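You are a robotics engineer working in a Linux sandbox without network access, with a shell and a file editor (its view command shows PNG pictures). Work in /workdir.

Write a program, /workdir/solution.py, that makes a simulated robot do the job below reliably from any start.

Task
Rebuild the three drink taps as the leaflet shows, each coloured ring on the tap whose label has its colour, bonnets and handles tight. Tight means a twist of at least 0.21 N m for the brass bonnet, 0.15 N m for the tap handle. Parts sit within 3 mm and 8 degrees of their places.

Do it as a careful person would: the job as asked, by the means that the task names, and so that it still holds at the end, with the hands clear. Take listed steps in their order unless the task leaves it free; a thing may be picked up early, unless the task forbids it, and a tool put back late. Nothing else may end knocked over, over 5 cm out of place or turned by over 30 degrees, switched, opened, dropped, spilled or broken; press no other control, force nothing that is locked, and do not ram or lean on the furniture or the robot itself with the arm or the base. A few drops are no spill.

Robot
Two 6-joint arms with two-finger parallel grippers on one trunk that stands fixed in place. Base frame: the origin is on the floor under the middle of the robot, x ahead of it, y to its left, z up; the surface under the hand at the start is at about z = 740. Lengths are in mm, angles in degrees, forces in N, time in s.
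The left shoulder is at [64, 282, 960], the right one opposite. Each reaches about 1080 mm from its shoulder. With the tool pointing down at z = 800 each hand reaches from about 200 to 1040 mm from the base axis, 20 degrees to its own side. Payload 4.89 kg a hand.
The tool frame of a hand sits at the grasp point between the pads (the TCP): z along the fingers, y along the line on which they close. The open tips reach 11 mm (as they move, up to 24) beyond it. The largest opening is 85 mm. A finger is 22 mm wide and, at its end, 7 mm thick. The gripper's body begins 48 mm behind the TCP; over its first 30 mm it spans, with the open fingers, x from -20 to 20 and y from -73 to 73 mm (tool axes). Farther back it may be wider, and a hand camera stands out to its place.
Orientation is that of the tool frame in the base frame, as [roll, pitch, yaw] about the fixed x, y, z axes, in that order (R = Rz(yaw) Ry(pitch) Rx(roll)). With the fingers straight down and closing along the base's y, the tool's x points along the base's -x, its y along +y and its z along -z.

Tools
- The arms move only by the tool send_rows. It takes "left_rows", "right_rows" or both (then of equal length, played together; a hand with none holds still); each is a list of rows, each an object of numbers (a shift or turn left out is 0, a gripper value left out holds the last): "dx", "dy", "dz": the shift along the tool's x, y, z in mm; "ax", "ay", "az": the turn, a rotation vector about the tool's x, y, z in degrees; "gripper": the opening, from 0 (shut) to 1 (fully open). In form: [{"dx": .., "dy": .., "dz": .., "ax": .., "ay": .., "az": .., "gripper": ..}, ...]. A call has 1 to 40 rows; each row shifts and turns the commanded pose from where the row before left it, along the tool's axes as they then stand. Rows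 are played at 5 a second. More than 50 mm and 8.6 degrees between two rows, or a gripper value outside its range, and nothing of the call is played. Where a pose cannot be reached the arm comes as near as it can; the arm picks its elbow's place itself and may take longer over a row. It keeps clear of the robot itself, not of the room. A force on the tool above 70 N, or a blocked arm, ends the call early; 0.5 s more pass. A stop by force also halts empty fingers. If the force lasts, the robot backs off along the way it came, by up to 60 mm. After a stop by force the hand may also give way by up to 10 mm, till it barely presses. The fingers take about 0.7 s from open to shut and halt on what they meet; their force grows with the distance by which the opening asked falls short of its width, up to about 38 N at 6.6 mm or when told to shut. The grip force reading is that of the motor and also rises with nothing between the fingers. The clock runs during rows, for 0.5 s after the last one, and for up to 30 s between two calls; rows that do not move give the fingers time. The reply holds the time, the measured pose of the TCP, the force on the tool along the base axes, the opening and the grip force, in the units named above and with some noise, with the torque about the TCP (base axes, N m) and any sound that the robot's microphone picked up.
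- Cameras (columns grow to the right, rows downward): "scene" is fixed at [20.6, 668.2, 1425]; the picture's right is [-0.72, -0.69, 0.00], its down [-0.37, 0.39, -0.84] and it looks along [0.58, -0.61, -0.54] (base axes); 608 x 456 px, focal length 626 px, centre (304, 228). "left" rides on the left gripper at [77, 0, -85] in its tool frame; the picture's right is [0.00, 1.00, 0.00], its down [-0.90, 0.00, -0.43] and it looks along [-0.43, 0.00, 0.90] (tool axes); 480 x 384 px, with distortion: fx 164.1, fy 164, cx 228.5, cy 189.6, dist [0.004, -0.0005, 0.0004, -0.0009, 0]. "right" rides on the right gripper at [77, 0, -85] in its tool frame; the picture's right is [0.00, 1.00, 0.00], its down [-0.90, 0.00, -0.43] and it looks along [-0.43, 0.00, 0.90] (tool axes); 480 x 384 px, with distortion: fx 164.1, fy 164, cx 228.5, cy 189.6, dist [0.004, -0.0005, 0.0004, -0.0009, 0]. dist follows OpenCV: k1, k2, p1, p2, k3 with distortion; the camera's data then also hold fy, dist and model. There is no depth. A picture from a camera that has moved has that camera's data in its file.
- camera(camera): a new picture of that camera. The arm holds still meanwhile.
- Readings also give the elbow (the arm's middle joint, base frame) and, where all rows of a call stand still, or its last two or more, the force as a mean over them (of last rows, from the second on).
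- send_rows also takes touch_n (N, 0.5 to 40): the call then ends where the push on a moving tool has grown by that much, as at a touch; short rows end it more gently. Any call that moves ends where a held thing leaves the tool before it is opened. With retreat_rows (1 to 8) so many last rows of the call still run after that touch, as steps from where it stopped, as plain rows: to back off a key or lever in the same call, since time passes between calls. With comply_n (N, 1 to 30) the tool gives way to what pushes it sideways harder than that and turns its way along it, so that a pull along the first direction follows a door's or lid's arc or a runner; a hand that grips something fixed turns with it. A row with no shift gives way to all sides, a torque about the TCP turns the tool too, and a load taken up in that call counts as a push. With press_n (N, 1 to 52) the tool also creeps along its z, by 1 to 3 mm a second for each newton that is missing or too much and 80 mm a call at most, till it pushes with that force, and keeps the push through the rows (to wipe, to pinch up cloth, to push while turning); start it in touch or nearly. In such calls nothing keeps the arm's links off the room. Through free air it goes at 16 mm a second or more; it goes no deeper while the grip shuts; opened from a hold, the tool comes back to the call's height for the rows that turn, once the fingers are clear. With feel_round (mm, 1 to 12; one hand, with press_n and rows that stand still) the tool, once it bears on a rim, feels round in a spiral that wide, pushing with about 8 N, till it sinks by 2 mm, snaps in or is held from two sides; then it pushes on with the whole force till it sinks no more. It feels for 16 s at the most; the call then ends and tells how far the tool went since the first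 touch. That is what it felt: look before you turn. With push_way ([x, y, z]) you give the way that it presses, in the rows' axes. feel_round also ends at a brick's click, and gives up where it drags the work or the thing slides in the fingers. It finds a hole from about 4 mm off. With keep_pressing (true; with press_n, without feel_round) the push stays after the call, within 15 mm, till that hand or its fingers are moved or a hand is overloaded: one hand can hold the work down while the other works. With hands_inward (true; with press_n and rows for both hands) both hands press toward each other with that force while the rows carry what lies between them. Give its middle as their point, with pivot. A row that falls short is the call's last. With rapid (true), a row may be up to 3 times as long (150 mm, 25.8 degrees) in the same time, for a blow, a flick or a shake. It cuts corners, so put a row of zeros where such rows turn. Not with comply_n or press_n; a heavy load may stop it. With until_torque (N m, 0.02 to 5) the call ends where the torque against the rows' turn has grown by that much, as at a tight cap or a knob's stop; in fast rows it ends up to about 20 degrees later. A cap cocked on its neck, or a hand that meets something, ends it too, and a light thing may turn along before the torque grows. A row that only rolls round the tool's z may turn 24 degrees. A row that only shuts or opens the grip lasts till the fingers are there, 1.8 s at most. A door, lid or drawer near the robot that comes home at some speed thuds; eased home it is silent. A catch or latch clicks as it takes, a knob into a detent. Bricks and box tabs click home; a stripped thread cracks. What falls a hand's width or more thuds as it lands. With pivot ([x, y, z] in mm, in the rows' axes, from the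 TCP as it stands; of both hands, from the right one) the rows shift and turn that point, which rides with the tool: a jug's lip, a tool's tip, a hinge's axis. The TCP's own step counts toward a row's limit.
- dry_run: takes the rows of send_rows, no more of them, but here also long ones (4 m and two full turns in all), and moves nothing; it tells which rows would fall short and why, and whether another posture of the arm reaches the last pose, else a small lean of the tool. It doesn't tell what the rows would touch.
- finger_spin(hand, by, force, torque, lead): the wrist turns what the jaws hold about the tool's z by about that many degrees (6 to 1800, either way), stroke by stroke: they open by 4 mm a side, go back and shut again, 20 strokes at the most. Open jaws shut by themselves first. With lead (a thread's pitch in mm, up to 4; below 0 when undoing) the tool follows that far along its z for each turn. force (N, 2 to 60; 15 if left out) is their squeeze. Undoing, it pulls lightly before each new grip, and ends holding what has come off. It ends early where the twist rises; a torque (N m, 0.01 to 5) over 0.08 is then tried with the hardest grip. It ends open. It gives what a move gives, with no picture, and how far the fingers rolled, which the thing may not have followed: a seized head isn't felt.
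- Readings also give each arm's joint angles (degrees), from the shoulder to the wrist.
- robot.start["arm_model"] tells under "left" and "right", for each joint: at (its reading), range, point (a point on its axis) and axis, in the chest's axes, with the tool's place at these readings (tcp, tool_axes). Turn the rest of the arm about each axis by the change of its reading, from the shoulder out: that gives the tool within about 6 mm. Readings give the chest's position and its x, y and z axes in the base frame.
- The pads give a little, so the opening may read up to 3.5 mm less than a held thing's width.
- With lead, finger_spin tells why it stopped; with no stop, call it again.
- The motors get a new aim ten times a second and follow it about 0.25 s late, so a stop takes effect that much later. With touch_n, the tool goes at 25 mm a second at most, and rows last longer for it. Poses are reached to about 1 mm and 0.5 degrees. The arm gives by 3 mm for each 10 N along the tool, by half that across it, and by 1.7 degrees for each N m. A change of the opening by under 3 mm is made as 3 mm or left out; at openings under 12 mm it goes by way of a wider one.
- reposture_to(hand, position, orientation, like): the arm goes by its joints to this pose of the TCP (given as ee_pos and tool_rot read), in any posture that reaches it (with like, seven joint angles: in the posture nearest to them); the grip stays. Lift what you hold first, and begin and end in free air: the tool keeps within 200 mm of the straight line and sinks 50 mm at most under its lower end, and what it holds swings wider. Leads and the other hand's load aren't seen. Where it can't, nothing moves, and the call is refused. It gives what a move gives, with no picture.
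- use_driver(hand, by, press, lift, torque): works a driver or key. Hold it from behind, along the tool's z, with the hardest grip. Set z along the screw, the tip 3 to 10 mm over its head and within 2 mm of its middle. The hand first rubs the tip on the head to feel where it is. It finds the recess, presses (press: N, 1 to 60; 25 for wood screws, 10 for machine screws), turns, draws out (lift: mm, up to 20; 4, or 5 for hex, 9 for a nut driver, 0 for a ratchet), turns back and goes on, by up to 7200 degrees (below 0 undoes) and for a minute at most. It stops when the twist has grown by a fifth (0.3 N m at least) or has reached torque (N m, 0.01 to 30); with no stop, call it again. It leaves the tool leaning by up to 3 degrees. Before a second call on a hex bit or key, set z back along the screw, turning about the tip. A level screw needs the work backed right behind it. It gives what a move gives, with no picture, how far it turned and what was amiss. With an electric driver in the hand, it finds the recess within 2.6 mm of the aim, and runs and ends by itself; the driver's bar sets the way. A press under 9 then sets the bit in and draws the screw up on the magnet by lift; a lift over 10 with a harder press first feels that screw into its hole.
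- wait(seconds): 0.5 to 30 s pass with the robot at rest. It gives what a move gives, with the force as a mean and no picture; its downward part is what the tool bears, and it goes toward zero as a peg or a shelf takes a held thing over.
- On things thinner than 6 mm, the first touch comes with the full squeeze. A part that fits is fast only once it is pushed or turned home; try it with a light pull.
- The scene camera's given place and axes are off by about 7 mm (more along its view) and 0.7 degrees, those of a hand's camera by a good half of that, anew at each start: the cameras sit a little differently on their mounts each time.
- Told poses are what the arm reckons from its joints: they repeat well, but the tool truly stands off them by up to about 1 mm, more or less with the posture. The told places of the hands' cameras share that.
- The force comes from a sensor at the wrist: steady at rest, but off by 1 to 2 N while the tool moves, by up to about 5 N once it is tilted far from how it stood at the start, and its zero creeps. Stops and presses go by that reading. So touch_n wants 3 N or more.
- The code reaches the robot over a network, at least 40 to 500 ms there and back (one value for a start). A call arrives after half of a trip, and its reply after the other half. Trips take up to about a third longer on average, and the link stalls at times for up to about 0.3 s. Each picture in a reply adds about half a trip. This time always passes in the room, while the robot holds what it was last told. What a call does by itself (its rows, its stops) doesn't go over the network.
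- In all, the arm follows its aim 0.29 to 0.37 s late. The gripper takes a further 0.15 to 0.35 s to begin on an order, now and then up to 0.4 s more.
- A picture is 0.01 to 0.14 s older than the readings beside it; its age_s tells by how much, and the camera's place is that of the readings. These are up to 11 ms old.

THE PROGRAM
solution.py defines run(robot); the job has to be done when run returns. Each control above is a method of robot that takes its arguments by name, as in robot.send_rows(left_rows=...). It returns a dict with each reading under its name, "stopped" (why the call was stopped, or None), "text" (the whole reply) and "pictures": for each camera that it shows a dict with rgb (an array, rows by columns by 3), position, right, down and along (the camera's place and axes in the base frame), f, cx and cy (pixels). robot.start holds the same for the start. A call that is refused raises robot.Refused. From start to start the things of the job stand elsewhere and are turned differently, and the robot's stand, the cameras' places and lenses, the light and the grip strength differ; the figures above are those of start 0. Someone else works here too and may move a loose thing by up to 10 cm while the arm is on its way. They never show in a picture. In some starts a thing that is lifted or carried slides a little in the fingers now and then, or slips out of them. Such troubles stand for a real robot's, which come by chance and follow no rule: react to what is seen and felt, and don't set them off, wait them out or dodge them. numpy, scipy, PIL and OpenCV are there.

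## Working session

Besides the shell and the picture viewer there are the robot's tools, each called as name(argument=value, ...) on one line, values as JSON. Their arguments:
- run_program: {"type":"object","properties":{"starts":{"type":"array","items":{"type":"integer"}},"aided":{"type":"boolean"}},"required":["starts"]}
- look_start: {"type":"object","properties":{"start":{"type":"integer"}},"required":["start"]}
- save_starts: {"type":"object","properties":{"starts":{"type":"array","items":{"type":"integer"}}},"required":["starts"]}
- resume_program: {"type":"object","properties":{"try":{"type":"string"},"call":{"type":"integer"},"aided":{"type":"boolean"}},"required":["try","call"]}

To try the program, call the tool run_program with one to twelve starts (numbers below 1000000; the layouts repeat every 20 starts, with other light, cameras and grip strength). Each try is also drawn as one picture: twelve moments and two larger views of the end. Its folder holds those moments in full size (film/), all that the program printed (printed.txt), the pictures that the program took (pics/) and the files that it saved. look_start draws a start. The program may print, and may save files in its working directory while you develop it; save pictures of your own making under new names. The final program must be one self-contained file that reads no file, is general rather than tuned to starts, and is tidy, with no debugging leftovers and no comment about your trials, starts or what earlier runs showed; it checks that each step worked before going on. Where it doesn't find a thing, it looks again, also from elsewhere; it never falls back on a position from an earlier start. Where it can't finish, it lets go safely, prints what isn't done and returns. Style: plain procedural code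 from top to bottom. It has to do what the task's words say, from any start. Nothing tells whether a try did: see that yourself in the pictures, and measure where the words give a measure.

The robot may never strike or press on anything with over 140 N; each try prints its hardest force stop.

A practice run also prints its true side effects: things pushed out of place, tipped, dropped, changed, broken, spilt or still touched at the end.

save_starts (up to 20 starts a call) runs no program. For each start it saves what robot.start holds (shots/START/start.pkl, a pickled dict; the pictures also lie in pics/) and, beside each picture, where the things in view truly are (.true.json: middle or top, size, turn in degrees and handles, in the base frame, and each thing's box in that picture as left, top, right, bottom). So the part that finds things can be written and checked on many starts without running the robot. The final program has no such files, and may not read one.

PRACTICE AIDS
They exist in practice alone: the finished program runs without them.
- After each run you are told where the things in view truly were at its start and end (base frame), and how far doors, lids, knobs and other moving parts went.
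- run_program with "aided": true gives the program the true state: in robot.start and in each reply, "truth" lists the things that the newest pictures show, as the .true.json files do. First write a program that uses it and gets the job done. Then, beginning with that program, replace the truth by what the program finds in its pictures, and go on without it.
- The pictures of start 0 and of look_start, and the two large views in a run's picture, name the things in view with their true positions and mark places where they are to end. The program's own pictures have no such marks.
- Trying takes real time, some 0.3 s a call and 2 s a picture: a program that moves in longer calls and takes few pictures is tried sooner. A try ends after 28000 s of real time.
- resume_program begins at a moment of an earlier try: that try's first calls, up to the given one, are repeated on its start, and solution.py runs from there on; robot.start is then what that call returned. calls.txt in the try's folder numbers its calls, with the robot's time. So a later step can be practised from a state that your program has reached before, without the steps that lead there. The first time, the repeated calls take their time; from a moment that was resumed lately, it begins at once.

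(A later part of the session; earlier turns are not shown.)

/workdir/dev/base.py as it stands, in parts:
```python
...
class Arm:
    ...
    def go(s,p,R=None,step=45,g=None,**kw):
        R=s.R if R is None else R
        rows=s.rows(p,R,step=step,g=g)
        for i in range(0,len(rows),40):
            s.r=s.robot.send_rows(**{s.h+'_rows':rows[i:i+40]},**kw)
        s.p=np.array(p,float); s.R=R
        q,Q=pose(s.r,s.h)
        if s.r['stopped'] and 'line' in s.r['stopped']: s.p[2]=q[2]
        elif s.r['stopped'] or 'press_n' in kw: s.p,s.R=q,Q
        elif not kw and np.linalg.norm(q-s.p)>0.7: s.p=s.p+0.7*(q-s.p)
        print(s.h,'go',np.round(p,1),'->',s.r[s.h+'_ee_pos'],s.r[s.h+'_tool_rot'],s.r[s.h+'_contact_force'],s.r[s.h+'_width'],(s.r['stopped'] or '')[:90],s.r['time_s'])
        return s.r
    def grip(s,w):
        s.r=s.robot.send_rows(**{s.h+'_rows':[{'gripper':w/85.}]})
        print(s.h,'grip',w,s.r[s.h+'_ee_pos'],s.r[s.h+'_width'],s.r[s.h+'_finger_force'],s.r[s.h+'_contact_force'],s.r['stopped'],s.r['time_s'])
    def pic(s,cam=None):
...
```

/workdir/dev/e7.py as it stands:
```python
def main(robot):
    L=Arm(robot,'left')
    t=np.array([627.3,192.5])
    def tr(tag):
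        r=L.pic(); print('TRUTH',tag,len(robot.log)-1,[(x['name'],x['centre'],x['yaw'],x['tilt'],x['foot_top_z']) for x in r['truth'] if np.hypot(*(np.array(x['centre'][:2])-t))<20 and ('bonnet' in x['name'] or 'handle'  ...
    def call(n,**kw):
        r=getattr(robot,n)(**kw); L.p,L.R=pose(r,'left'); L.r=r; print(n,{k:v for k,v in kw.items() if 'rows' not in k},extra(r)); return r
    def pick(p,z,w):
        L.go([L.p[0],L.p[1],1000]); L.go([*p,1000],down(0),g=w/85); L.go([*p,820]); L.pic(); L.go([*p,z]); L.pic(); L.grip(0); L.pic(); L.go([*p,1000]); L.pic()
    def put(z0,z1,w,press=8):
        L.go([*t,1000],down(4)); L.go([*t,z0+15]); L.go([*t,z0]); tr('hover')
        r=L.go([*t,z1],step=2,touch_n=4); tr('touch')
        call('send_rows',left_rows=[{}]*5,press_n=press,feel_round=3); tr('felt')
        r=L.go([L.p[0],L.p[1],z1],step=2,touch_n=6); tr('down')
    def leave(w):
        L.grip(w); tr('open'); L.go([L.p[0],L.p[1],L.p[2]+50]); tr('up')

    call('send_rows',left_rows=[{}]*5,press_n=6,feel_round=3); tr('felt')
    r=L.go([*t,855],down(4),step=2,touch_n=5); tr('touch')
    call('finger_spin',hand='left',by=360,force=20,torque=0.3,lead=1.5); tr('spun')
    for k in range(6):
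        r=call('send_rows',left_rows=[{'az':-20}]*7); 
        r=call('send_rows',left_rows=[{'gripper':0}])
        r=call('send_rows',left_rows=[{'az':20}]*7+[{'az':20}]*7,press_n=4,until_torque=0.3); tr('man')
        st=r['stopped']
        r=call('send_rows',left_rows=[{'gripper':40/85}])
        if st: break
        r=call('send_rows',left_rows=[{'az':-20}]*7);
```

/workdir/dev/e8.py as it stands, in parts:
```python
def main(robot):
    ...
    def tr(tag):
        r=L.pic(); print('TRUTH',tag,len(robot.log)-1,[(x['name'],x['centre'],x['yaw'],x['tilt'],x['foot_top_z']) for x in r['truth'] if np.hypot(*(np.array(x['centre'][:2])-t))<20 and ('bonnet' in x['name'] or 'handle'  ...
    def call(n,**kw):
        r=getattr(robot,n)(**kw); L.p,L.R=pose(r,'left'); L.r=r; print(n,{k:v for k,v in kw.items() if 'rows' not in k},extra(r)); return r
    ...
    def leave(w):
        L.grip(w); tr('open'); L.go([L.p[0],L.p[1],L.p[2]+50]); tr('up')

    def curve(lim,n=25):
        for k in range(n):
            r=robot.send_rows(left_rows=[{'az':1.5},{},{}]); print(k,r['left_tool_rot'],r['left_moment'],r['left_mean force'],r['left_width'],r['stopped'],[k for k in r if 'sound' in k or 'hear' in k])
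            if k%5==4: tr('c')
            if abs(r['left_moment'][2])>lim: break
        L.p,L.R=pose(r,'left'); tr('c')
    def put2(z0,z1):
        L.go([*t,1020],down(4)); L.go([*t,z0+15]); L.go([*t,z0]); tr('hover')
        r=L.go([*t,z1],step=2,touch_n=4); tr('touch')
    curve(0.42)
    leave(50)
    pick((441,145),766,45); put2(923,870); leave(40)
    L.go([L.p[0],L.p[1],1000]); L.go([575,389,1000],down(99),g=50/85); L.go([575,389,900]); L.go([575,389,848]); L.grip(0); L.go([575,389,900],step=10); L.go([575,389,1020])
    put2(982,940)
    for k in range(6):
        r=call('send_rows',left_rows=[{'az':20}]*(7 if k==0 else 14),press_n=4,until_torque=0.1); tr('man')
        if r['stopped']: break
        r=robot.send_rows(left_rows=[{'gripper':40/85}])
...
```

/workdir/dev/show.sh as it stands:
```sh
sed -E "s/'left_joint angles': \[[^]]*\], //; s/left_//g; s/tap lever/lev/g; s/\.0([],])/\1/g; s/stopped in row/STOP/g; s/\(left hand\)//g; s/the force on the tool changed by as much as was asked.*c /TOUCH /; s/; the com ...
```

resume_program(try="runs/008_start0", call=190, aided=true)

```text
start 0: the program ran to its end; ended at 388 s after 105 calls; force stops 0; side effects: none; picture: runs/009_start0/film.png
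truly, at the start (base frame, mm): tap head middle [653.0, 103.0, 796.0], turned -86.0 degrees; tap lever middle [584.0, 330.0, 777.0], turned -81.0 degrees; nylon bush middle [580.0, -323.0, 744.0], turned -110.0 degrees; blue ring middle [441.0, 145.0, 747.0], turned 56.0 degrees; tap lever middle [643.0, 340.0, 777.0], turned -81.0 degrees; nylon bush middle [714.0, -236.0, 744.0], turned 24.0 degrees; red ring middle [688.0, -85.0, 747.0], turned -43.0 degrees; tap lever middle [703.0, 349.0, 777.0], turned -81.0 degrees; nylon bush middle [530.0, 78.0, 744.0], turned -54.0 degrees; yellow ring middle [598.0, -109.0, 747.0], turned 36.0 degrees; brass bonnet middle [529.0, -66.0, 750.0], turned -173.0 degrees; tap handle middle [575.0, 389.0, 810.0], turned 99.0 degrees; brass bonnet middle [720.0, -292.0, 750.0], turned 48.0 degrees; tap handle middle [634.0, 399.0, 810.0], turned 99.0 degrees; brass bonnet middle [542.0, -137.0, 750.0], turned -3.0 degrees; tap handle middle [693.0, 409.0, 810.0], turned 99.0 degrees
truly, at the end (base frame, mm): tap head middle [653.0, 103.0, 796.0], turned -86.0 degrees; tap lever middle [627.0, 192.0, 860.0], turned -88.0 degrees; nylon bush middle [580.0, -323.0, 744.0], turned -110.0 degrees; blue ring middle [627.0, 192.0, 872.0], turned 60.0 degrees; tap lever middle [633.0, 102.0, 869.0], turned -176.0 degrees; nylon bush middle [714.0, -236.0, 744.0], turned 24.0 degrees; red ring middle [688.0, -85.0, 747.0], turned -43.0 degrees; tap lever middle [639.0, 10.0, 861.0], turned -86.0 degrees; yellow ring middle [598.0, -109.0, 747.0], turned 36.0 degrees; brass bonnet middle [627.0, 191.0, 854.0], turned -172.0 degrees; tap handle middle [634.0, 207.0, 929.0], turned -155.0 degrees; brass bonnet middle [720.0, -292.0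, 750.0], turned 48.0 degrees; tap handle middle [634.0, 399.0, 810.0], turned 99.0 degrees; brass bonnet middle [542.0, -137.0, 750.0], turned -3.0 degrees; tap handle middle [693.0, 409.0, 810.0], turned 99.0 degrees; drying rack middle [639.0, 369.0, 758.0], turned -81.0 degrees
, 0.01] [-0.01, -0.27, 0.15] 0.0 None []
12 [-179.9, -0.2, -125.3] [0.04, 0.04, 0.0] [0.05, -0.35, -0.22] 0.0 None []
13 [-179.9, -0.2, -126.7] [0.0, 0.01, -0.01] [-0.03, -0.2, -0.1] 0.0 None []
14 [-179.9, -0.3, -128.0] [0.02, 0.03, 0.01] [-0.03, -0.34, -0.12] 0.0 None []
TRUTH c 88 [('tap head', [653.0, 103.0, 796.0], -86.0, 0, [740.0, 852.0]), ('brass bonnet', [627.0, 191.0, 854.0], -172.0, 0, [844.0, 865.0]), ('tap handle', [633.0, 206.0, 930.0], -156.0, 20, [879.0, 980.0])]
15 [-179.9, -0.3, -129.6] [0.05, -0.04, 0.0] [-0.28, -0.34, -0.03] 0.0 None []
16 [-179.9, -0.3, -131.2] [0.03, 0.04, 0.0] [-0.02, -0.42, 0.1] 0.0 None []
17 [-179.9, -0.3, -132.7] [0.1, 0.0, 0.0] [-0.27, -0.9, -0.12] 0.0 None []
18 [-179.9, -0.3, -134.3] [0.05, 0.06, 0.02] [0.02, -0.6, 0.03] 0.0 None []
19 [-179.9, -0.3, -135.3] [0.07, 0.0, 0.0] [-0.13, -0.57, 0.13] 0.0 None []
TRUTH c 94 [('tap head', [653.0, 103.0, 796.0], -86.0, 0, [740.0, 852.0]), ('brass bonnet', [627.0, 191.0, 854.0], -172.0, 0, [844.0, 865.0]), ('tap handle', [634.0, 206.0, 930.0], -155.0, 21, [879.0, 980.0])]
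20 [-179.9, -0.3, -136.9] [0.03, 0.03, 0.0] [0.04, -0.24, -0.21] 0.0 None []
21 [-179.9, -0.3, -138.6] [-0.01, 0.01, -0.01] [-0.08, -0.18, -0.11] 0.0 None []
22 [-179.9, -0.3, -140.2] [-0.01, 0.04, -0.01] [0.07, -0.19, 0.01] 0.0 None []
23 [-179.9, -0.2, -141.8] [0.08, 0.04, 0.01] [0.16, -0.41, -0.05] 0.0 None []
24 [-179.9, -0.2, -143.2] [0.0, -0.01, 0.01] [-0.06, -0.19, -0.06] 0.0 None []
TRUTH c 100 [('tap head', [653.0, 103.0, 796.0], -86.0, 0, [740.0, 852.0]), ('brass bonnet', [627.0, 191.0, 854.0], -172.0, 0, [844.0, 865.0]), ('tap handle', [634.0, 206.0, 930.0], -154.0, 21, [879.0, 980.0])]
TRUTH c 101 [('tap head', [653.0, 103.0, 796.0], -86.0, 0, [740.0, 852.0]), ('brass bonnet', [627.0, 191.0, 854.0], -172.0, 0, [844.0, 865.0]), ('tap handle', [634.0, 206.0, 930.0], -154.0, 21, [879.0, 980.0])]
left grip 50 [626.5, 191.2, 975.0] 49.9 0.0 [-0.1, -0.4, 0.2] None 387.2
TRUTH open 103 [('tap head', [653.0, 103.0, 796.0], -86.0, 0, [740.0, 852.0]), ('brass bonnet', [627.0, 191.0, 854.0], -172.0, 0, [844.0, 865.0]), ('tap handle', [634.0, 207.0, 929.0], -155.0, 22, [879.0, 980.0])]
left go [ 626.5  191.1 1025.1] -> [626.1, 191.1, 1024.8] [-179.8, -0.2, -143.2] [0.3, 0.0, -0.3] 49.9  388.4
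TRUTH up 105 [('tap head', [653.0, 103.0, 796.0], -86.0, 0, [740.0, 852.0]), ('brass bonnet', [627.0, 191.0, 854.0], -172.0, 0, [844.0, 865.0]), ('tap handle', [634.0, 207.0, 929.0], -155.0, 22, [879.0, 980.0])]
```

```bash
cd /workdir; sh dev/show.sh runs/009_start0/printed.txt 320 | sed -E 's/finger_force/ff/; s/contact_force/F/; s/time_s/t/' | grep -v "^left g.*  [0-9.]*$"
```

```text
0 [-179.8, 0.5, 140.9] [0.07, -0.01, 0.02] [-0.21, -0.28, 0] 30.8 None []
1 [-179.8, 0.5, 139.4] [0.02, 0.04, 0.03] [0.06, -0.44, -0.1] 30.8 None []
2 [-179.8, 0.6, 137.9] [-0.02, 0.05, 0.03] [-0.07, -0.39, 0.19] 30.8 None []
3 [-179.8, 0.6, 136.3] [-0.07, 0.02, 0.02] [-0.06, -0.15, 0.34] 30.8 None []
4 [-179.8, 0.6, 134.8] [-0.05, 0.01, 0.04] [-0.15, 0.02, 0.16] 30.8 None []
TRUTH c 6 [(tap head, [653, 102, 796], -86, 0, [740, 852]), (lev, [627, 191, 861], -86, 2, [829, 892]), (brass bonnet, [627, 191, 854], -158, 0, [844, 865])]
5 [-179.7, 0.6, 133.3] [-0.01, 0.01, 0.04] [-0.23, -0.16, 0.01] 30.8 None []
6 [-179.8, 0.6, 131.7] [0.01, 0.01, -0.03] [0.18, 0.1, -0.02] 30.8 None []
7 [-179.8, 0.6, 130.3] [-0.09, 0.06, 0.05] [-0.14, 0.02, 0.2] 30.8 None []
8 [-179.8, 0.6, 129.2] [-0.14, 0.13, 0.08] [-0.15, 0.11, 0.4] 30.8 None []
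9 [-179.8, 0.6, 127.5] [-0.08, 0.09, 0.12] [-0.03, -0.13, 0.04] 30.8 None []
TRUTH c 12 [(tap head, [653, 102, 796], -86, 0, [740, 852]), (lev, [627, 191, 860], -86, 2, [829, 892]), (brass bonnet, [627, 191, 854], -165, 0, [844, 865])]
10 [-179.9, 0.6, 126.1] [0, 0.02, 0.14] [0.1, -0.45, 0.04] 30.4 None []
11 [-179.9, 0.6, 124.4] [0.02, 0.01, 0.07] [-0.03, -0.12, 0.01] 30.4 None []
12 [-179.9, 0.6, 123] [-0.07, 0.06, 0.02] [-0.14, -0.22, 0.01] 30.4 None []
13 [-179.9, 0.6, 121.7] [0.14, -0.14, 0.09] [-0.22, -0.06, 0.15] 30.0 None []
14 [-179.9, 0.5, 120.4] [-0.04, 0, 0.25] [-0.19, 0.02, 0.05] 30.0 None []
TRUTH c 18 [(tap head, [653, 102, 796], -86, 0, [740, 852]), (lev, [627, 192, 860], -86, 2, [829, 892]), (brass bonnet, [627, 191, 854], -167, 0, [844, 865])]
15 [-179.9, 0.5, 118.9] [-0.1, 0.13, 0.33] [-0.07, -0.18, 0.05] 30.0 None []
16 [-179.9, 0.5, 117.3] [-0.05, -0.15, 0.33] [-0.14, -0.34, 0.19] 30.0 None []
17 [-180, 0.5, 115.8] [0.03, 0.14, 0.35] [-0.33, -0.43, 0.28] 30.0 None []
18 [-179.9, 0.5, 114.3] [0.04, 0.21, 0.33] [-0.54, -0.29, 0.24] 30.0 None []
19 [-179.9, 0.5, 112.9] [0.07, 0.11, 0.36] [-0.43, -0.09, 0.28] 30.0 None []
TRUTH c 24 [(tap head, [653, 102, 796], -86, 0, [740, 852]), (lev, [627, 192, 860], -87, 2, [829, 892]), (brass bonnet, [627, 191, 854], -172, 0, [844, 865])]
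20 [-179.9, 0.4, 111.6] [0.05, 0.02, 0.47] [-0.38, -0.25, 0.32] 30.0 None []
TRUTH c 26 [(tap head, [653, 102, 796], -86, 0, [740, 852]), (lev, [627, 191, 860], -87, 2, [829, 892]), (brass bonnet, [627, 191, 854], -172, 0, [844, 865])]
left grip 50 [627.3, 191.3, 867.9] 50.4 0.1 [-0.2, 0, -0.1] None 301.7
TRUTH open 28 [(tap head, [653, 102, 796], -86, 0, [740, 852]), (lev, [627, 192, 860], -87, 2, [829, 892]), (brass bonnet, [627, 191, 854], -172, 0, [844, 865])]
TRUTH up 30 [(tap head, [653, 102, 796], -86, 0, [740, 852]), (lev, [627, 192, 860], -87, 2, [829, 892]), (brass bonnet, [627, 191, 854], -172, 0, [844, 865])]
left grip 0 [441.8, 145.1, 765.8] 24.0 37.6 [-0.1, -0.1, 0.6] None 310.9
TRUTH hover 44 [(tap head, [653, 102, 796], -86, 0, [740, 852]), (lev, [627, 192, 860], -87, 2, [829, 892]), (brass bonnet, [627, 191, 854], -172, 0, [844, 865])]
TRUTH touch 46 [(tap head, [653, 102, 796], -86, 0, [740, 852]), (lev, [627, 191, 860], -87, 1, [829, 892]), (brass bonnet, [627, 191, 854], -172, 0, [844, 865])]
left grip 40 [627.3, 192.1, 890.4] 39.6 0.0 [-0.2, -0.2, 0.3] None 322.5
TRUTH open 48 [(tap head, [653, 102, 796], -86, 0, [740, 852]), (lev, [627, 191, 860], -87, 1, [829, 892]), (brass bonnet, [627, 191, 854], -172, 0, [844, 865])]
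TRUTH up 50 [(tap head, [653, 102, 796], -86, 0, [740, 852]), (lev, [627, 191, 860], -87, 1, [829, 892]), (brass bonnet, [627, 191, 854], -172, 0, [844, 865])]
left grip 0 [575.5, 389.5, 847.6] 28.3 37.5 [-0.2, 0.1, 0.6] None 332.4
TRUTH hover 61 [(tap head, [653, 102, 796], -86, 0, [740, 852]), (brass bonnet, [627, 191, 854], -172, 0, [844, 865]), (tap handle, [628, 192, 944], 5, 1, [897, 990])]
left go [627.3 192.5 940. ] -> [627.5, 191.9, 975.8] [-180, 0.4, -176.6] [0.2, -0.3, 0.9] 28.3 STOP 6 : TOUCH 342.4
TRUTH touch 63 [(tap head, [653, 102, 796], -86, 0, [740, 852]), (brass bonnet, [627, 191, 854], -172, 0, [844, 865]), (tap handle, [628, 192, 938], 5, 1, [892, 985])]
send_rows {press_n: 4, until_torque: 0.1} {stopped: None, t: 344.5, ee_pos: [626.9, 192.6, 975.8], tool_rot: [179.9, -0.1, 42.8], F: [-0.7, -1, 2.6], moment: [0.01, 0.13, 0], width: 28.3, ff: 37.8, "turn": [40, -300]}
TRUTH man 65 [(tap head, [653, 102, 796], -86, 0, [740, 852]), (brass bonnet, [627, 191, 854], -172, 0, [844, 865]), (tap handle, [626, 191, 938], -136, 1, [892, 985])]
send_rows {press_n: 4, until_torque: 0.1} {stopped: STOP 6 : the torque grew by the amount asked, t: 352.3, ee_pos: [626.3, 189.2, 975.3], tool_rot: [-179.7, -0.1, -105.9], F: [0.2, -5.7, 2.9], moment: [-0.04, 0, -0.03], width: 0, ff: 28.2, "turn": [250, -90]}
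TRUTH man 70 [(tap head, [653, 102, 796], -86, 0, [740, 852]), (brass bonnet, [627, 191, 854], -172, 0, [844, 865]), (tap handle, [632, 205, 929], -155, 18, [879, 979])]
0 [-179.8, -0.1, -107.1] [-0.03, 0.02, 0] [-1.21, -2.51, 2.18] 0.0 STOP 3 : the held thing left the tool []
1 [-179.8, -0.1, -108.7] [0.08, 0.03, 0.01] [-0.16, -0.75, -0.15] 0.0 None []
2 [-179.8, -0.1, -110.2] [0.05, 0.01, 0] [-0.11, -0.5, -0.27] 0.0 None []
3 [-179.8, -0.1, -111.8] [0.05, 0.04, -0.01] [-0.08, -0.52, -0.19] 0.0 None []
4 [-179.8, -0.2, -112.9] [0.06, 0.06, -0.01] [-0.05, -0.61, -0.19] 0.0 None []
TRUTH c 76 [(tap head, [653, 103, 796], -86, 0, [740, 852]), (brass bonnet, [627, 191, 854], -172, 0, [844, 865]), (tap handle, [633, 206, 929], -158, 19, [879, 980])]
5 [-179.8, -0.2, -114.4] [0.04, 0.02, -0.01] [0.09, -0.53, -0.26] 0.0 None []
6 [-179.8, -0.2, -116] [-0.01, 0.05, 0] [0.34, -0.38, -0.21] 0.0 None []
7 [-179.8, -0.2, -117.7] [0.01, 0.02, 0] [0.04, -0.37, -0.03] 0.0 None []
8 [-179.8, -0.2, -119.2] [0.05, 0.04, 0] [0, -0.31, 0.12] 0.0 None []
9 [-179.8, -0.2, -120.7] [0.11, 0.01, 0] [-0.37, -0.78, 0.1] 0.0 None []
TRUTH c 82 [(tap head, [653, 103, 796], -86, 0, [740, 852]), (brass bonnet, [627, 191, 854], -172, 0, [844, 865]), (tap handle, [633, 206, 930], -157, 20, [879, 980])]
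10 [-179.9, -0.2, -122.3] [0.05, 0.04, 0.01] [-0.06, -0.46, -0.04] 0.0 None []
11 [-179.9, -0.2, -123.7] [0.01, 0.03, 0.01] [-0.01, -0.27, 0.15] 0.0 None []
12 [-179.9, -0.2, -125.3] [0.04, 0.04, 0] [0.05, -0.35, -0.22] 0.0 None []
13 [-179.9, -0.2, -126.7] [0, 0.01, -0.01] [-0.03, -0.2, -0.1] 0.0 None []
14 [-179.9, -0.3, -128] [0.02, 0.03, 0.01] [-0.03, -0.34, -0.12] 0.0 None []
TRUTH c 88 [(tap head, [653, 103, 796], -86, 0, [740, 852]), (brass bonnet, [627, 191, 854], -172, 0, [844, 865]), (tap handle, [633, 206, 930], -156, 20, [879, 980])]
15 [-179.9, -0.3, -129.6] [0.05, -0.04, 0] [-0.28, -0.34, -0.03] 0.0 None []
16 [-179.9, -0.3, -131.2] [0.03, 0.04, 0] [-0.02, -0.42, 0.1] 0.0 None []
17 [-179.9, -0.3, -132.7] [0.1, 0, 0] [-0.27, -0.9, -0.12] 0.0 None []
18 [-179.9, -0.3, -134.3] [0.05, 0.06, 0.02] [0.02, -0.6, 0.03] 0.0 None []
19 [-179.9, -0.3, -135.3] [0.07, 0, 0] [-0.13, -0.57, 0.13] 0.0 None []
TRUTH c 94 [(tap head, [653, 103, 796], -86, 0, [740, 852]), (brass bonnet, [627, 191, 854], -172, 0, [844, 865]), (tap handle, [634, 206, 930], -155, 21, [879, 980])]
20 [-179.9, -0.3, -136.9] [0.03, 0.03, 0] [0.04, -0.24, -0.21] 0.0 None []
21 [-179.9, -0.3, -138.6] [-0.01, 0.01, -0.01] [-0.08, -0.18, -0.11] 0.0 None []
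22 [-179.9, -0.3, -140.2] [-0.01, 0.04, -0.01] [0.07, -0.19, 0.01] 0.0 None []
23 [-179.9, -0.2, -141.8] [0.08, 0.04, 0.01] [0.16, -0.41, -0.05] 0.0 None []
24 [-179.9, -0.2, -143.2] [0, -0.01, 0.01] [-0.06, -0.19, -0.06] 0.0 None []
TRUTH c 100 [(tap head, [653, 103, 796], -86, 0, [740, 852]), (brass bonnet, [627, 191, 854], -172, 0, [844, 865]), (tap handle, [634, 206, 930], -154, 21, [879, 980])]
TRUTH c 101 [(tap head, [653, 103, 796], -86, 0, [740, 852]), (brass bonnet, [627, 191, 854], -172, 0, [844, 865]), (tap handle, [634, 206, 930], -154, 21, [879, 980])]
left grip 50 [626.5, 191.2, 975] 49.9 0.0 [-0.1, -0.4, 0.2] None 387.2
TRUTH open 103 [(tap head, [653, 103, 796], -86, 0, [740, 852]), (brass bonnet, [627, 191, 854], -172, 0, [844, 865]), (tap handle, [634, 207, 929], -155, 22, [879, 980])]
TRUTH up 105 [(tap head, [653, 103, 796], -86, 0, [740, 852]), (brass bonnet, [627, 191, 854], -172, 0, [844, 865]), (tap handle, [634, 207, 929], -155, 22, [879, 980])]
```

```bash
cd /workdir; python3 - <<'EOF'
s=open('dev/e8.py').read()
i=s.index("    curve(0.42)")
s=s[:i]+"""
    call('send_rows',left_rows=[{}]*5,press_n=6,feel_round=3); tr('felt')
    for k in range(6):
        r=call('send_rows',left_rows=[{'az':20}]*(7 if k==0 else 14),press_n=4,until_torque=0.1); tr('man')
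        if r['stopped']: break
        r=robot.send_rows(left_rows=[{'gripper':40/85}]+[{'az':-20}]*14); tr('open')
        r=robot.send_rows(left_rows=[{'gripper':0}])
    curve(0.35,20)
    leave(50)
"""
open('dev/e9.py','w').write(s)
EOF
cat dev/base.py dev/e9.py > solution.py
```

```text
(no output)
```

resume_program(try="runs/009_start0", call=253, aided=true)

```text
start 0: the program ran to its end; ended at 431 s after 58 calls; force stops 0; side effects: none; picture: runs/010_start0/film.png
truly, at the start (base frame, mm): tap head middle [653.0, 103.0, 796.0], turned -86.0 degrees; tap lever middle [584.0, 330.0, 777.0], turned -81.0 degrees; nylon bush middle [580.0, -323.0, 744.0], turned -110.0 degrees; blue ring middle [441.0, 145.0, 747.0], turned 56.0 degrees; tap lever middle [643.0, 340.0, 777.0], turned -81.0 degrees; nylon bush middle [714.0, -236.0, 744.0], turned 24.0 degrees; red ring middle [688.0, -85.0, 747.0], turned -43.0 degrees; tap lever middle [703.0, 349.0, 777.0], turned -81.0 degrees; nylon bush middle [530.0, 78.0, 744.0], turned -54.0 degrees; yellow ring middle [598.0, -109.0, 747.0], turned 36.0 degrees; brass bonnet middle [529.0, -66.0, 750.0], turned -173.0 degrees; tap handle middle [575.0, 389.0, 810.0], turned 99.0 degrees; brass bonnet middle [720.0, -292.0, 750.0], turned 48.0 degrees; tap handle middle [634.0, 399.0, 810.0], turned 99.0 degrees; brass bonnet middle [542.0, -137.0, 750.0], turned -3.0 degrees; tap handle middle [693.0, 409.0, 810.0], turned 99.0 degrees
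truly, at the end (base frame, mm): tap head middle [653.0, 102.0, 796.0], turned -86.0 degrees; nylon bush middle [580.0, -323.0, 744.0], turned -110.0 degrees; blue ring middle [627.0, 190.0, 872.0], turned 58.0 degrees; tap lever middle [633.0, 102.0, 869.0], turned -176.0 degrees; nylon bush middle [714.0, -236.0, 744.0], turned 24.0 degrees; red ring middle [688.0, -85.0, 747.0], turned -43.0 degrees; tap lever middle [639.0, 10.0, 861.0], turned -86.0 degrees; yellow ring middle [598.0, -109.0, 747.0], turned 36.0 degrees; brass bonnet middle [627.0, 191.0, 854.0], turned -172.0 degrees; tap handle middle [627.0, 191.0, 925.0], turned 4.0 degrees; brass bonnet middle [720.0, -292.0, 750.0], turned 48.0 degrees; tap handle middle [634.0, 399.0, 810.0], turned 99.0 degrees; brass bonnet middle [542.0, -137.0, 750.0], turned -3.0 degrees; tap handle middle [693.0, 409.0, 810.0], turned 99.0 degrees; drying rack middle [639.0, 369.0, 758.0], turned -81.0 degrees; tap leaflet middle [880.0, 11.0, 873.0], turned -89.0 degrees
852.0]), ('tap lever', [627.0, 191.0, 861.0], -93.0, 1, [829.0, 892.0]), ('brass bonnet', [627.0, 191.0, 854.0], -172.0, 0, [844.0, 865.0]), ('tap handle', [628.0, 190.0, 925.0], 19.0, 1, [878.0, 971.0])]
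10 [179.8, -0.2, 156.4] [0.04, -0.01, 0.07] [-2.9, 2.62, 0.41] 28.3 None []
11 [179.8, -0.2, 155.0] [0.01, -0.03, 0.08] [-2.94, 2.66, 0.19] 28.3 None []
12 [179.9, -0.2, 153.2] [0.06, 0.04, 0.09] [-2.47, 2.78, 0.28] 28.3 None []
13 [179.9, -0.2, 151.8] [0.02, 0.07, 0.07] [-2.42, 2.81, 0.33] 28.3 None []
14 [179.9, -0.2, 150.4] [0.02, 0.01, 0.08] [-2.79, 2.77, 0.29] 28.3 None []
TRUTH c 47 [('tap head', [653.0, 102.0, 796.0], -86.0, 0, [740.0, 852.0]), ('tap lever', [627.0, 191.0, 861.0], -93.0, 1, [829.0, 892.0]), ('brass bonnet', [627.0, 191.0, 854.0], -172.0, 0, [844.0, 865.0]), ('tap handle', [628.0, 190.0, 925.0], 12.0, 1, [878.0, 971.0])]
15 [179.9, -0.2, 148.9] [0.01, 0.02, 0.1] [-2.69, 2.84, 0.25] 28.3 None []
16 [179.8, -0.2, 147.3] [-0.14, 0.11, 0.11] [-2.83, 2.94, 0.44] 28.3 None []
17 [179.9, -0.2, 146.0] [-0.03, 0.03, 0.1] [-2.65, 3.08, 0.23] 28.3 None []
18 [179.9, -0.2, 144.3] [-0.01, 0.02, 0.09] [-2.7, 2.96, 0.3] 28.3 None []
19 [179.9, -0.2, 142.7] [0.0, 0.06, 0.09] [-2.3, 2.99, 0.17] 28.3 None []
TRUTH c 53 [('tap head', [653.0, 102.0, 796.0], -86.0, 0, [740.0, 852.0]), ('tap lever', [627.0, 191.0, 861.0], -93.0, 0, [829.0, 892.0]), ('brass bonnet', [627.0, 191.0, 854.0], -172.0, 0, [844.0, 865.0]), ('tap handle', [628.0, 190.0, 925.0], 4.0, 0, [878.0, 971.0])]
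TRUTH c 54 [('tap head', [653.0, 102.0, 796.0], -86.0, 0, [740.0, 852.0]), ('tap lever', [627.0, 191.0, 861.0], -93.0, 0, [829.0, 892.0]), ('brass bonnet', [627.0, 191.0, 854.0], -172.0, 0, [844.0, 865.0]), ('tap handle', [628.0, 190.0, 925.0], 4.0, 0, [878.0, 971.0])]
left grip 50 [626.4, 192.2, 955.4] 50.4 0.1 [-0.1, -0.3, -0.3] None 429.3
TRUTH open 56 [('tap head', [653.0, 102.0, 796.0], -86.0, 0, [740.0, 852.0]), ('tap lever', [627.0, 191.0, 861.0], -93.0, 0, [829.0, 892.0]), ('brass bonnet', [627.0, 191.0, 854.0], -172.0, 0, [844.0, 865.0]), ('tap handle', [627.0, 191.0, 925.0], 4.0, 0, [879.0, 971.0])]
left go [ 626.5  192.3 1005.5] -> [626.8, 190.7, 1006.2] [179.7, -0.3, 142.7] [0.1, -0.1, -0.7] 50.4  430.4
TRUTH up 58 [('tap head', [653.0, 102.0, 796.0], -86.0, 0, [740.0, 852.0]), ('tap lever', [627.0, 191.0, 861.0], -93.0, 0, [829.0, 892.0]), ('brass bonnet', [627.0, 191.0, 854.0], -172.0, 0, [844.0, 865.0]), ('tap handle', [627.0, 191.0, 925.0], 4.0, 0, [879.0, 971.0])]
```

```bash
cd /workdir; sh dev/show.sh runs/010_start0/printed.txt 320 | sed -E 's/finger_force/ff/; s/contact_force/F/; s/time_s/t/; s/\(tap head[^)]*\), //' | grep -v "^left g.*  [0-9.]*$"
```

```text
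send_rows {press_n: 6, feel_round: 3} {stopped: STOP 5 : it sank and bears again, or is held from two sides, t: 348.9, ee_pos: [627.9, 189.7, 966.8], tool_rot: [179.8, 0.3, -176.6], F: [-0.2, -0.2, 0.7], mean force: [-0.03, -0.65, 4.76], moment: [0.02, 0.01, 0.01], width: 28.3, ff: 37.9, "tur
TRUTH felt 2 [(lev, [627, 191, 860], -86, 1, [829, 892]), (brass bonnet, [627, 191, 854], -172, 0, [844, 865]), (tap handle, [628, 190, 929], 5, 1, [883, 976])]
send_rows {press_n: 4, until_torque: 0.1} {stopped: None, t: 351.5, ee_pos: [626.8, 190.9, 966.4], tool_rot: [-179.2, -0.3, 43.3], F: [-3.6, 1.7, 4.8], moment: [0.36, 0.41, 0.03], width: 28.3, ff: 37.4, "turn": [40, -300]}
TRUTH man 4 [(lev, [627, 191, 860], -87, 1, [829, 892]), (brass bonnet, [627, 191, 854], -172, 0, [844, 865]), (tap handle, [626, 190, 929], -135, 1, [883, 975])]
TRUTH open 6 [(lev, [627, 191, 860], -88, 1, [829, 892]), (brass bonnet, [627, 191, 854], -172, 0, [844, 865]), (tap handle, [626, 190, 929], -136, 1, [883, 975])]
send_rows {press_n: 4, until_torque: 0.1} {stopped: None, t: 361.4, ee_pos: [627.6, 190.8, 964], tool_rot: [-179.6, -0.4, 43.5], F: [-2.2, 1.4, 4.7], moment: [0.19, 0.39, 0.04], width: 28.1, ff: 38.2, "turn": [40, -300]}
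TRUTH man 9 [(lev, [627, 191, 860], -89, 2, [828, 892]), (brass bonnet, [627, 191, 854], -172, 0, [844, 865]), (tap handle, [626, 189, 928], -55, 2, [881, 974])]
TRUTH open 11 [(lev, [627, 191, 860], -89, 1, [829, 892]), (brass bonnet, [627, 191, 854], -172, 0, [844, 865]), (tap handle, [626, 190, 928], -55, 1, [882, 974])]
send_rows {press_n: 4, until_torque: 0.1} {stopped: None, t: 371.3, ee_pos: [627.9, 190.4, 961.5], tool_rot: [-179.4, -0.3, 43.1], F: [-1.7, 2.3, 2.5], moment: [0.24, 0.17, 0.03], width: 28.3, ff: 37.7, "turn": [40, -300]}
TRUTH man 14 [(lev, [627, 191, 860], -90, 2, [828, 892]), (brass bonnet, [627, 191, 854], -172, 0, [844, 865]), (tap handle, [626, 189, 927], 24, 2, [880, 973])]
TRUTH open 16 [(lev, [627, 191, 860], -90, 1, [829, 892]), (brass bonnet, [627, 191, 854], -172, 0, [844, 865]), (tap handle, [626, 190, 927], 25, 1, [881, 973])]
send_rows {press_n: 4, until_torque: 0.1} {stopped: None, t: 381.4, ee_pos: [627.4, 190.2, 959.4], tool_rot: [-179.4, -0.2, 43.5], F: [-2.3, 0.8, 3.4], moment: [0.2, 0.22, 0.02], width: 28.1, ff: 37.7, "turn": [40, -300]}
TRUTH man 19 [(lev, [627, 190, 860], -91, 2, [828, 892]), (brass bonnet, [627, 191, 854], -172, 0, [844, 865]), (tap handle, [626, 189, 926], 105, 2, [879, 973])]
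TRUTH open 21 [(lev, [627, 191, 860], -90, 1, [829, 892]), (brass bonnet, [627, 191, 854], -172, 0, [844, 865]), (tap handle, [626, 190, 926], 105, 1, [880, 972])]
send_rows {press_n: 4, until_torque: 0.1} {stopped: None, t: 392.3, ee_pos: [627.5, 190.1, 957.1], tool_rot: [-179.4, -0.4, 43.3], F: [-1.7, 1.7, 2.5], moment: [0.1, 0.28, 0.04], width: 28.3, ff: 38.1, "turn": [40, -300]}
TRUTH man 24 [(lev, [627, 190, 860], -91, 2, [828, 892]), (brass bonnet, [627, 191, 854], -172, 0, [844, 865]), (tap handle, [626, 189, 925], -176, 2, [878, 972])]
TRUTH open 26 [(lev, [627, 191, 860], -91, 1, [829, 892]), (brass bonnet, [627, 191, 854], -172, 0, [844, 865]), (tap handle, [626, 190, 925], -175, 1, [879, 972])]
send_rows {press_n: 4, until_torque: 0.1} {stopped: STOP 9 : the torque grew by the amount asked, t: 401.3, ee_pos: [626.9, 191.1, 955.8], tool_rot: [179.6, 0.1, 172.2], F: [-1.8, 0.4, 0.2], moment: [0.02, -0.09, -0.06], width: 28.3, ff: 37.8, "turn": [170, -170]}
TRUTH man 29 [(lev, [627, 191, 861], -92, 1, [829, 892]), (brass bonnet, [627, 191, 854], -172, 0, [844, 865]), (tap handle, [628, 190, 925], 34, 1, [878, 971])]
0 [179.7, 0.1, 171.1] [0.05, 0.02, 0.05] [-0.59, 0.38, -0.2] 28.3 None []
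1 [179.7, 0, 169.6] [0.1, 0.04, 0.06] [-2.18, 1.91, 0.03] 28.3 None []
2 [179.7, 0, 168.1] [0.09, 0, 0.06] [-1.61, 1.4, 0.05] 28.3 None []
3 [179.7, -0.1, 166.7] [0.03, 0.02, 0.06] [-2.32, 2.64, 0.45] 28.3 None []
4 [179.8, 0, 165.3] [-0.02, -0.03, 0.06] [-1.02, 1.15, 0.21] 28.3 None []
TRUTH c 35 [(lev, [627, 191, 861], -92, 1, [829, 892]), (brass bonnet, [627, 191, 854], -172, 0, [844, 865]), (tap handle, [628, 190, 925], 27, 1, [878, 971])]
5 [179.7, -0.1, 163.8] [0.04, 0, 0.05] [-2.8, 2.45, 0.48] 28.3 None []
6 [179.8, -0.1, 162.4] [0, 0, 0.1] [-2.61, 2.94, 0.27] 28.3 None []
7 [179.8, -0.1, 160.6] [0.01, -0.03, 0.07] [-3.04, 2.79, 0.68] 28.3 None []
8 [179.8, -0.1, 159.1] [0.05, -0.02, 0.1] [-2.93, 2.61, 0.56] 28.3 None []
9 [179.8, -0.2, 157.8] [0.02, -0.01, 0.08] [-2.66, 2.75, 0.37] 28.3 None []
TRUTH c 41 [(lev, [627, 191, 861], -93, 1, [829, 892]), (brass bonnet, [627, 191, 854], -172, 0, [844, 865]), (tap handle, [628, 190, 925], 19, 1, [878, 971])]
10 [179.8, -0.2, 156.4] [0.04, -0.01, 0.07] [-2.9, 2.62, 0.41] 28.3 None []
11 [179.8, -0.2, 155] [0.01, -0.03, 0.08] [-2.94, 2.66, 0.19] 28.3 None []
12 [179.9, -0.2, 153.2] [0.06, 0.04, 0.09] [-2.47, 2.78, 0.28] 28.3 None []
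13 [179.9, -0.2, 151.8] [0.02, 0.07, 0.07] [-2.42, 2.81, 0.33] 28.3 None []
14 [179.9, -0.2, 150.4] [0.02, 0.01, 0.08] [-2.79, 2.77, 0.29] 28.3 None []
TRUTH c 47 [(lev, [627, 191, 861], -93, 1, [829, 892]), (brass bonnet, [627, 191, 854], -172, 0, [844, 865]), (tap handle, [628, 190, 925], 12, 1, [878, 971])]
15 [179.9, -0.2, 148.9] [0.01, 0.02, 0.1] [-2.69, 2.84, 0.25] 28.3 None []
16 [179.8, -0.2, 147.3] [-0.14, 0.11, 0.11] [-2.83, 2.94, 0.44] 28.3 None []
17 [179.9, -0.2, 146] [-0.03, 0.03, 0.1] [-2.65, 3.08, 0.23] 28.3 None []
18 [179.9, -0.2, 144.3] [-0.01, 0.02, 0.09] [-2.7, 2.96, 0.3] 28.3 None []
19 [179.9, -0.2, 142.7] [0, 0.06, 0.09] [-2.3, 2.99, 0.17] 28.3 None []
TRUTH c 53 [(lev, [627, 191, 861], -93, 0, [829, 892]), (brass bonnet, [627, 191, 854], -172, 0, [844, 865]), (tap handle, [628, 190, 925], 4, 0, [878, 971])]
TRUTH c 54 [(lev, [627, 191, 861], -93, 0, [829, 892]), (brass bonnet, [627, 191, 854], -172, 0, [844, 865]), (tap handle, [628, 190, 925], 4, 0, [878, 971])]
left grip 50 [626.4, 192.2, 955.4] 50.4 0.1 [-0.1, -0.3, -0.3] None 429.3
TRUTH open 56 [(lev, [627, 191, 861], -93, 0, [829, 892]), (brass bonnet, [627, 191, 854], -172, 0, [844, 865]), (tap handle, [627, 191, 925], 4, 0, [879, 971])]
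TRUTH up 58 [(lev, [627, 191, 861], -93, 0, [829, 892]), (brass bonnet, [627, 191, 854], -172, 0, [844, 865]), (tap handle, [627, 191, 925], 4, 0, [879, 971])]
```

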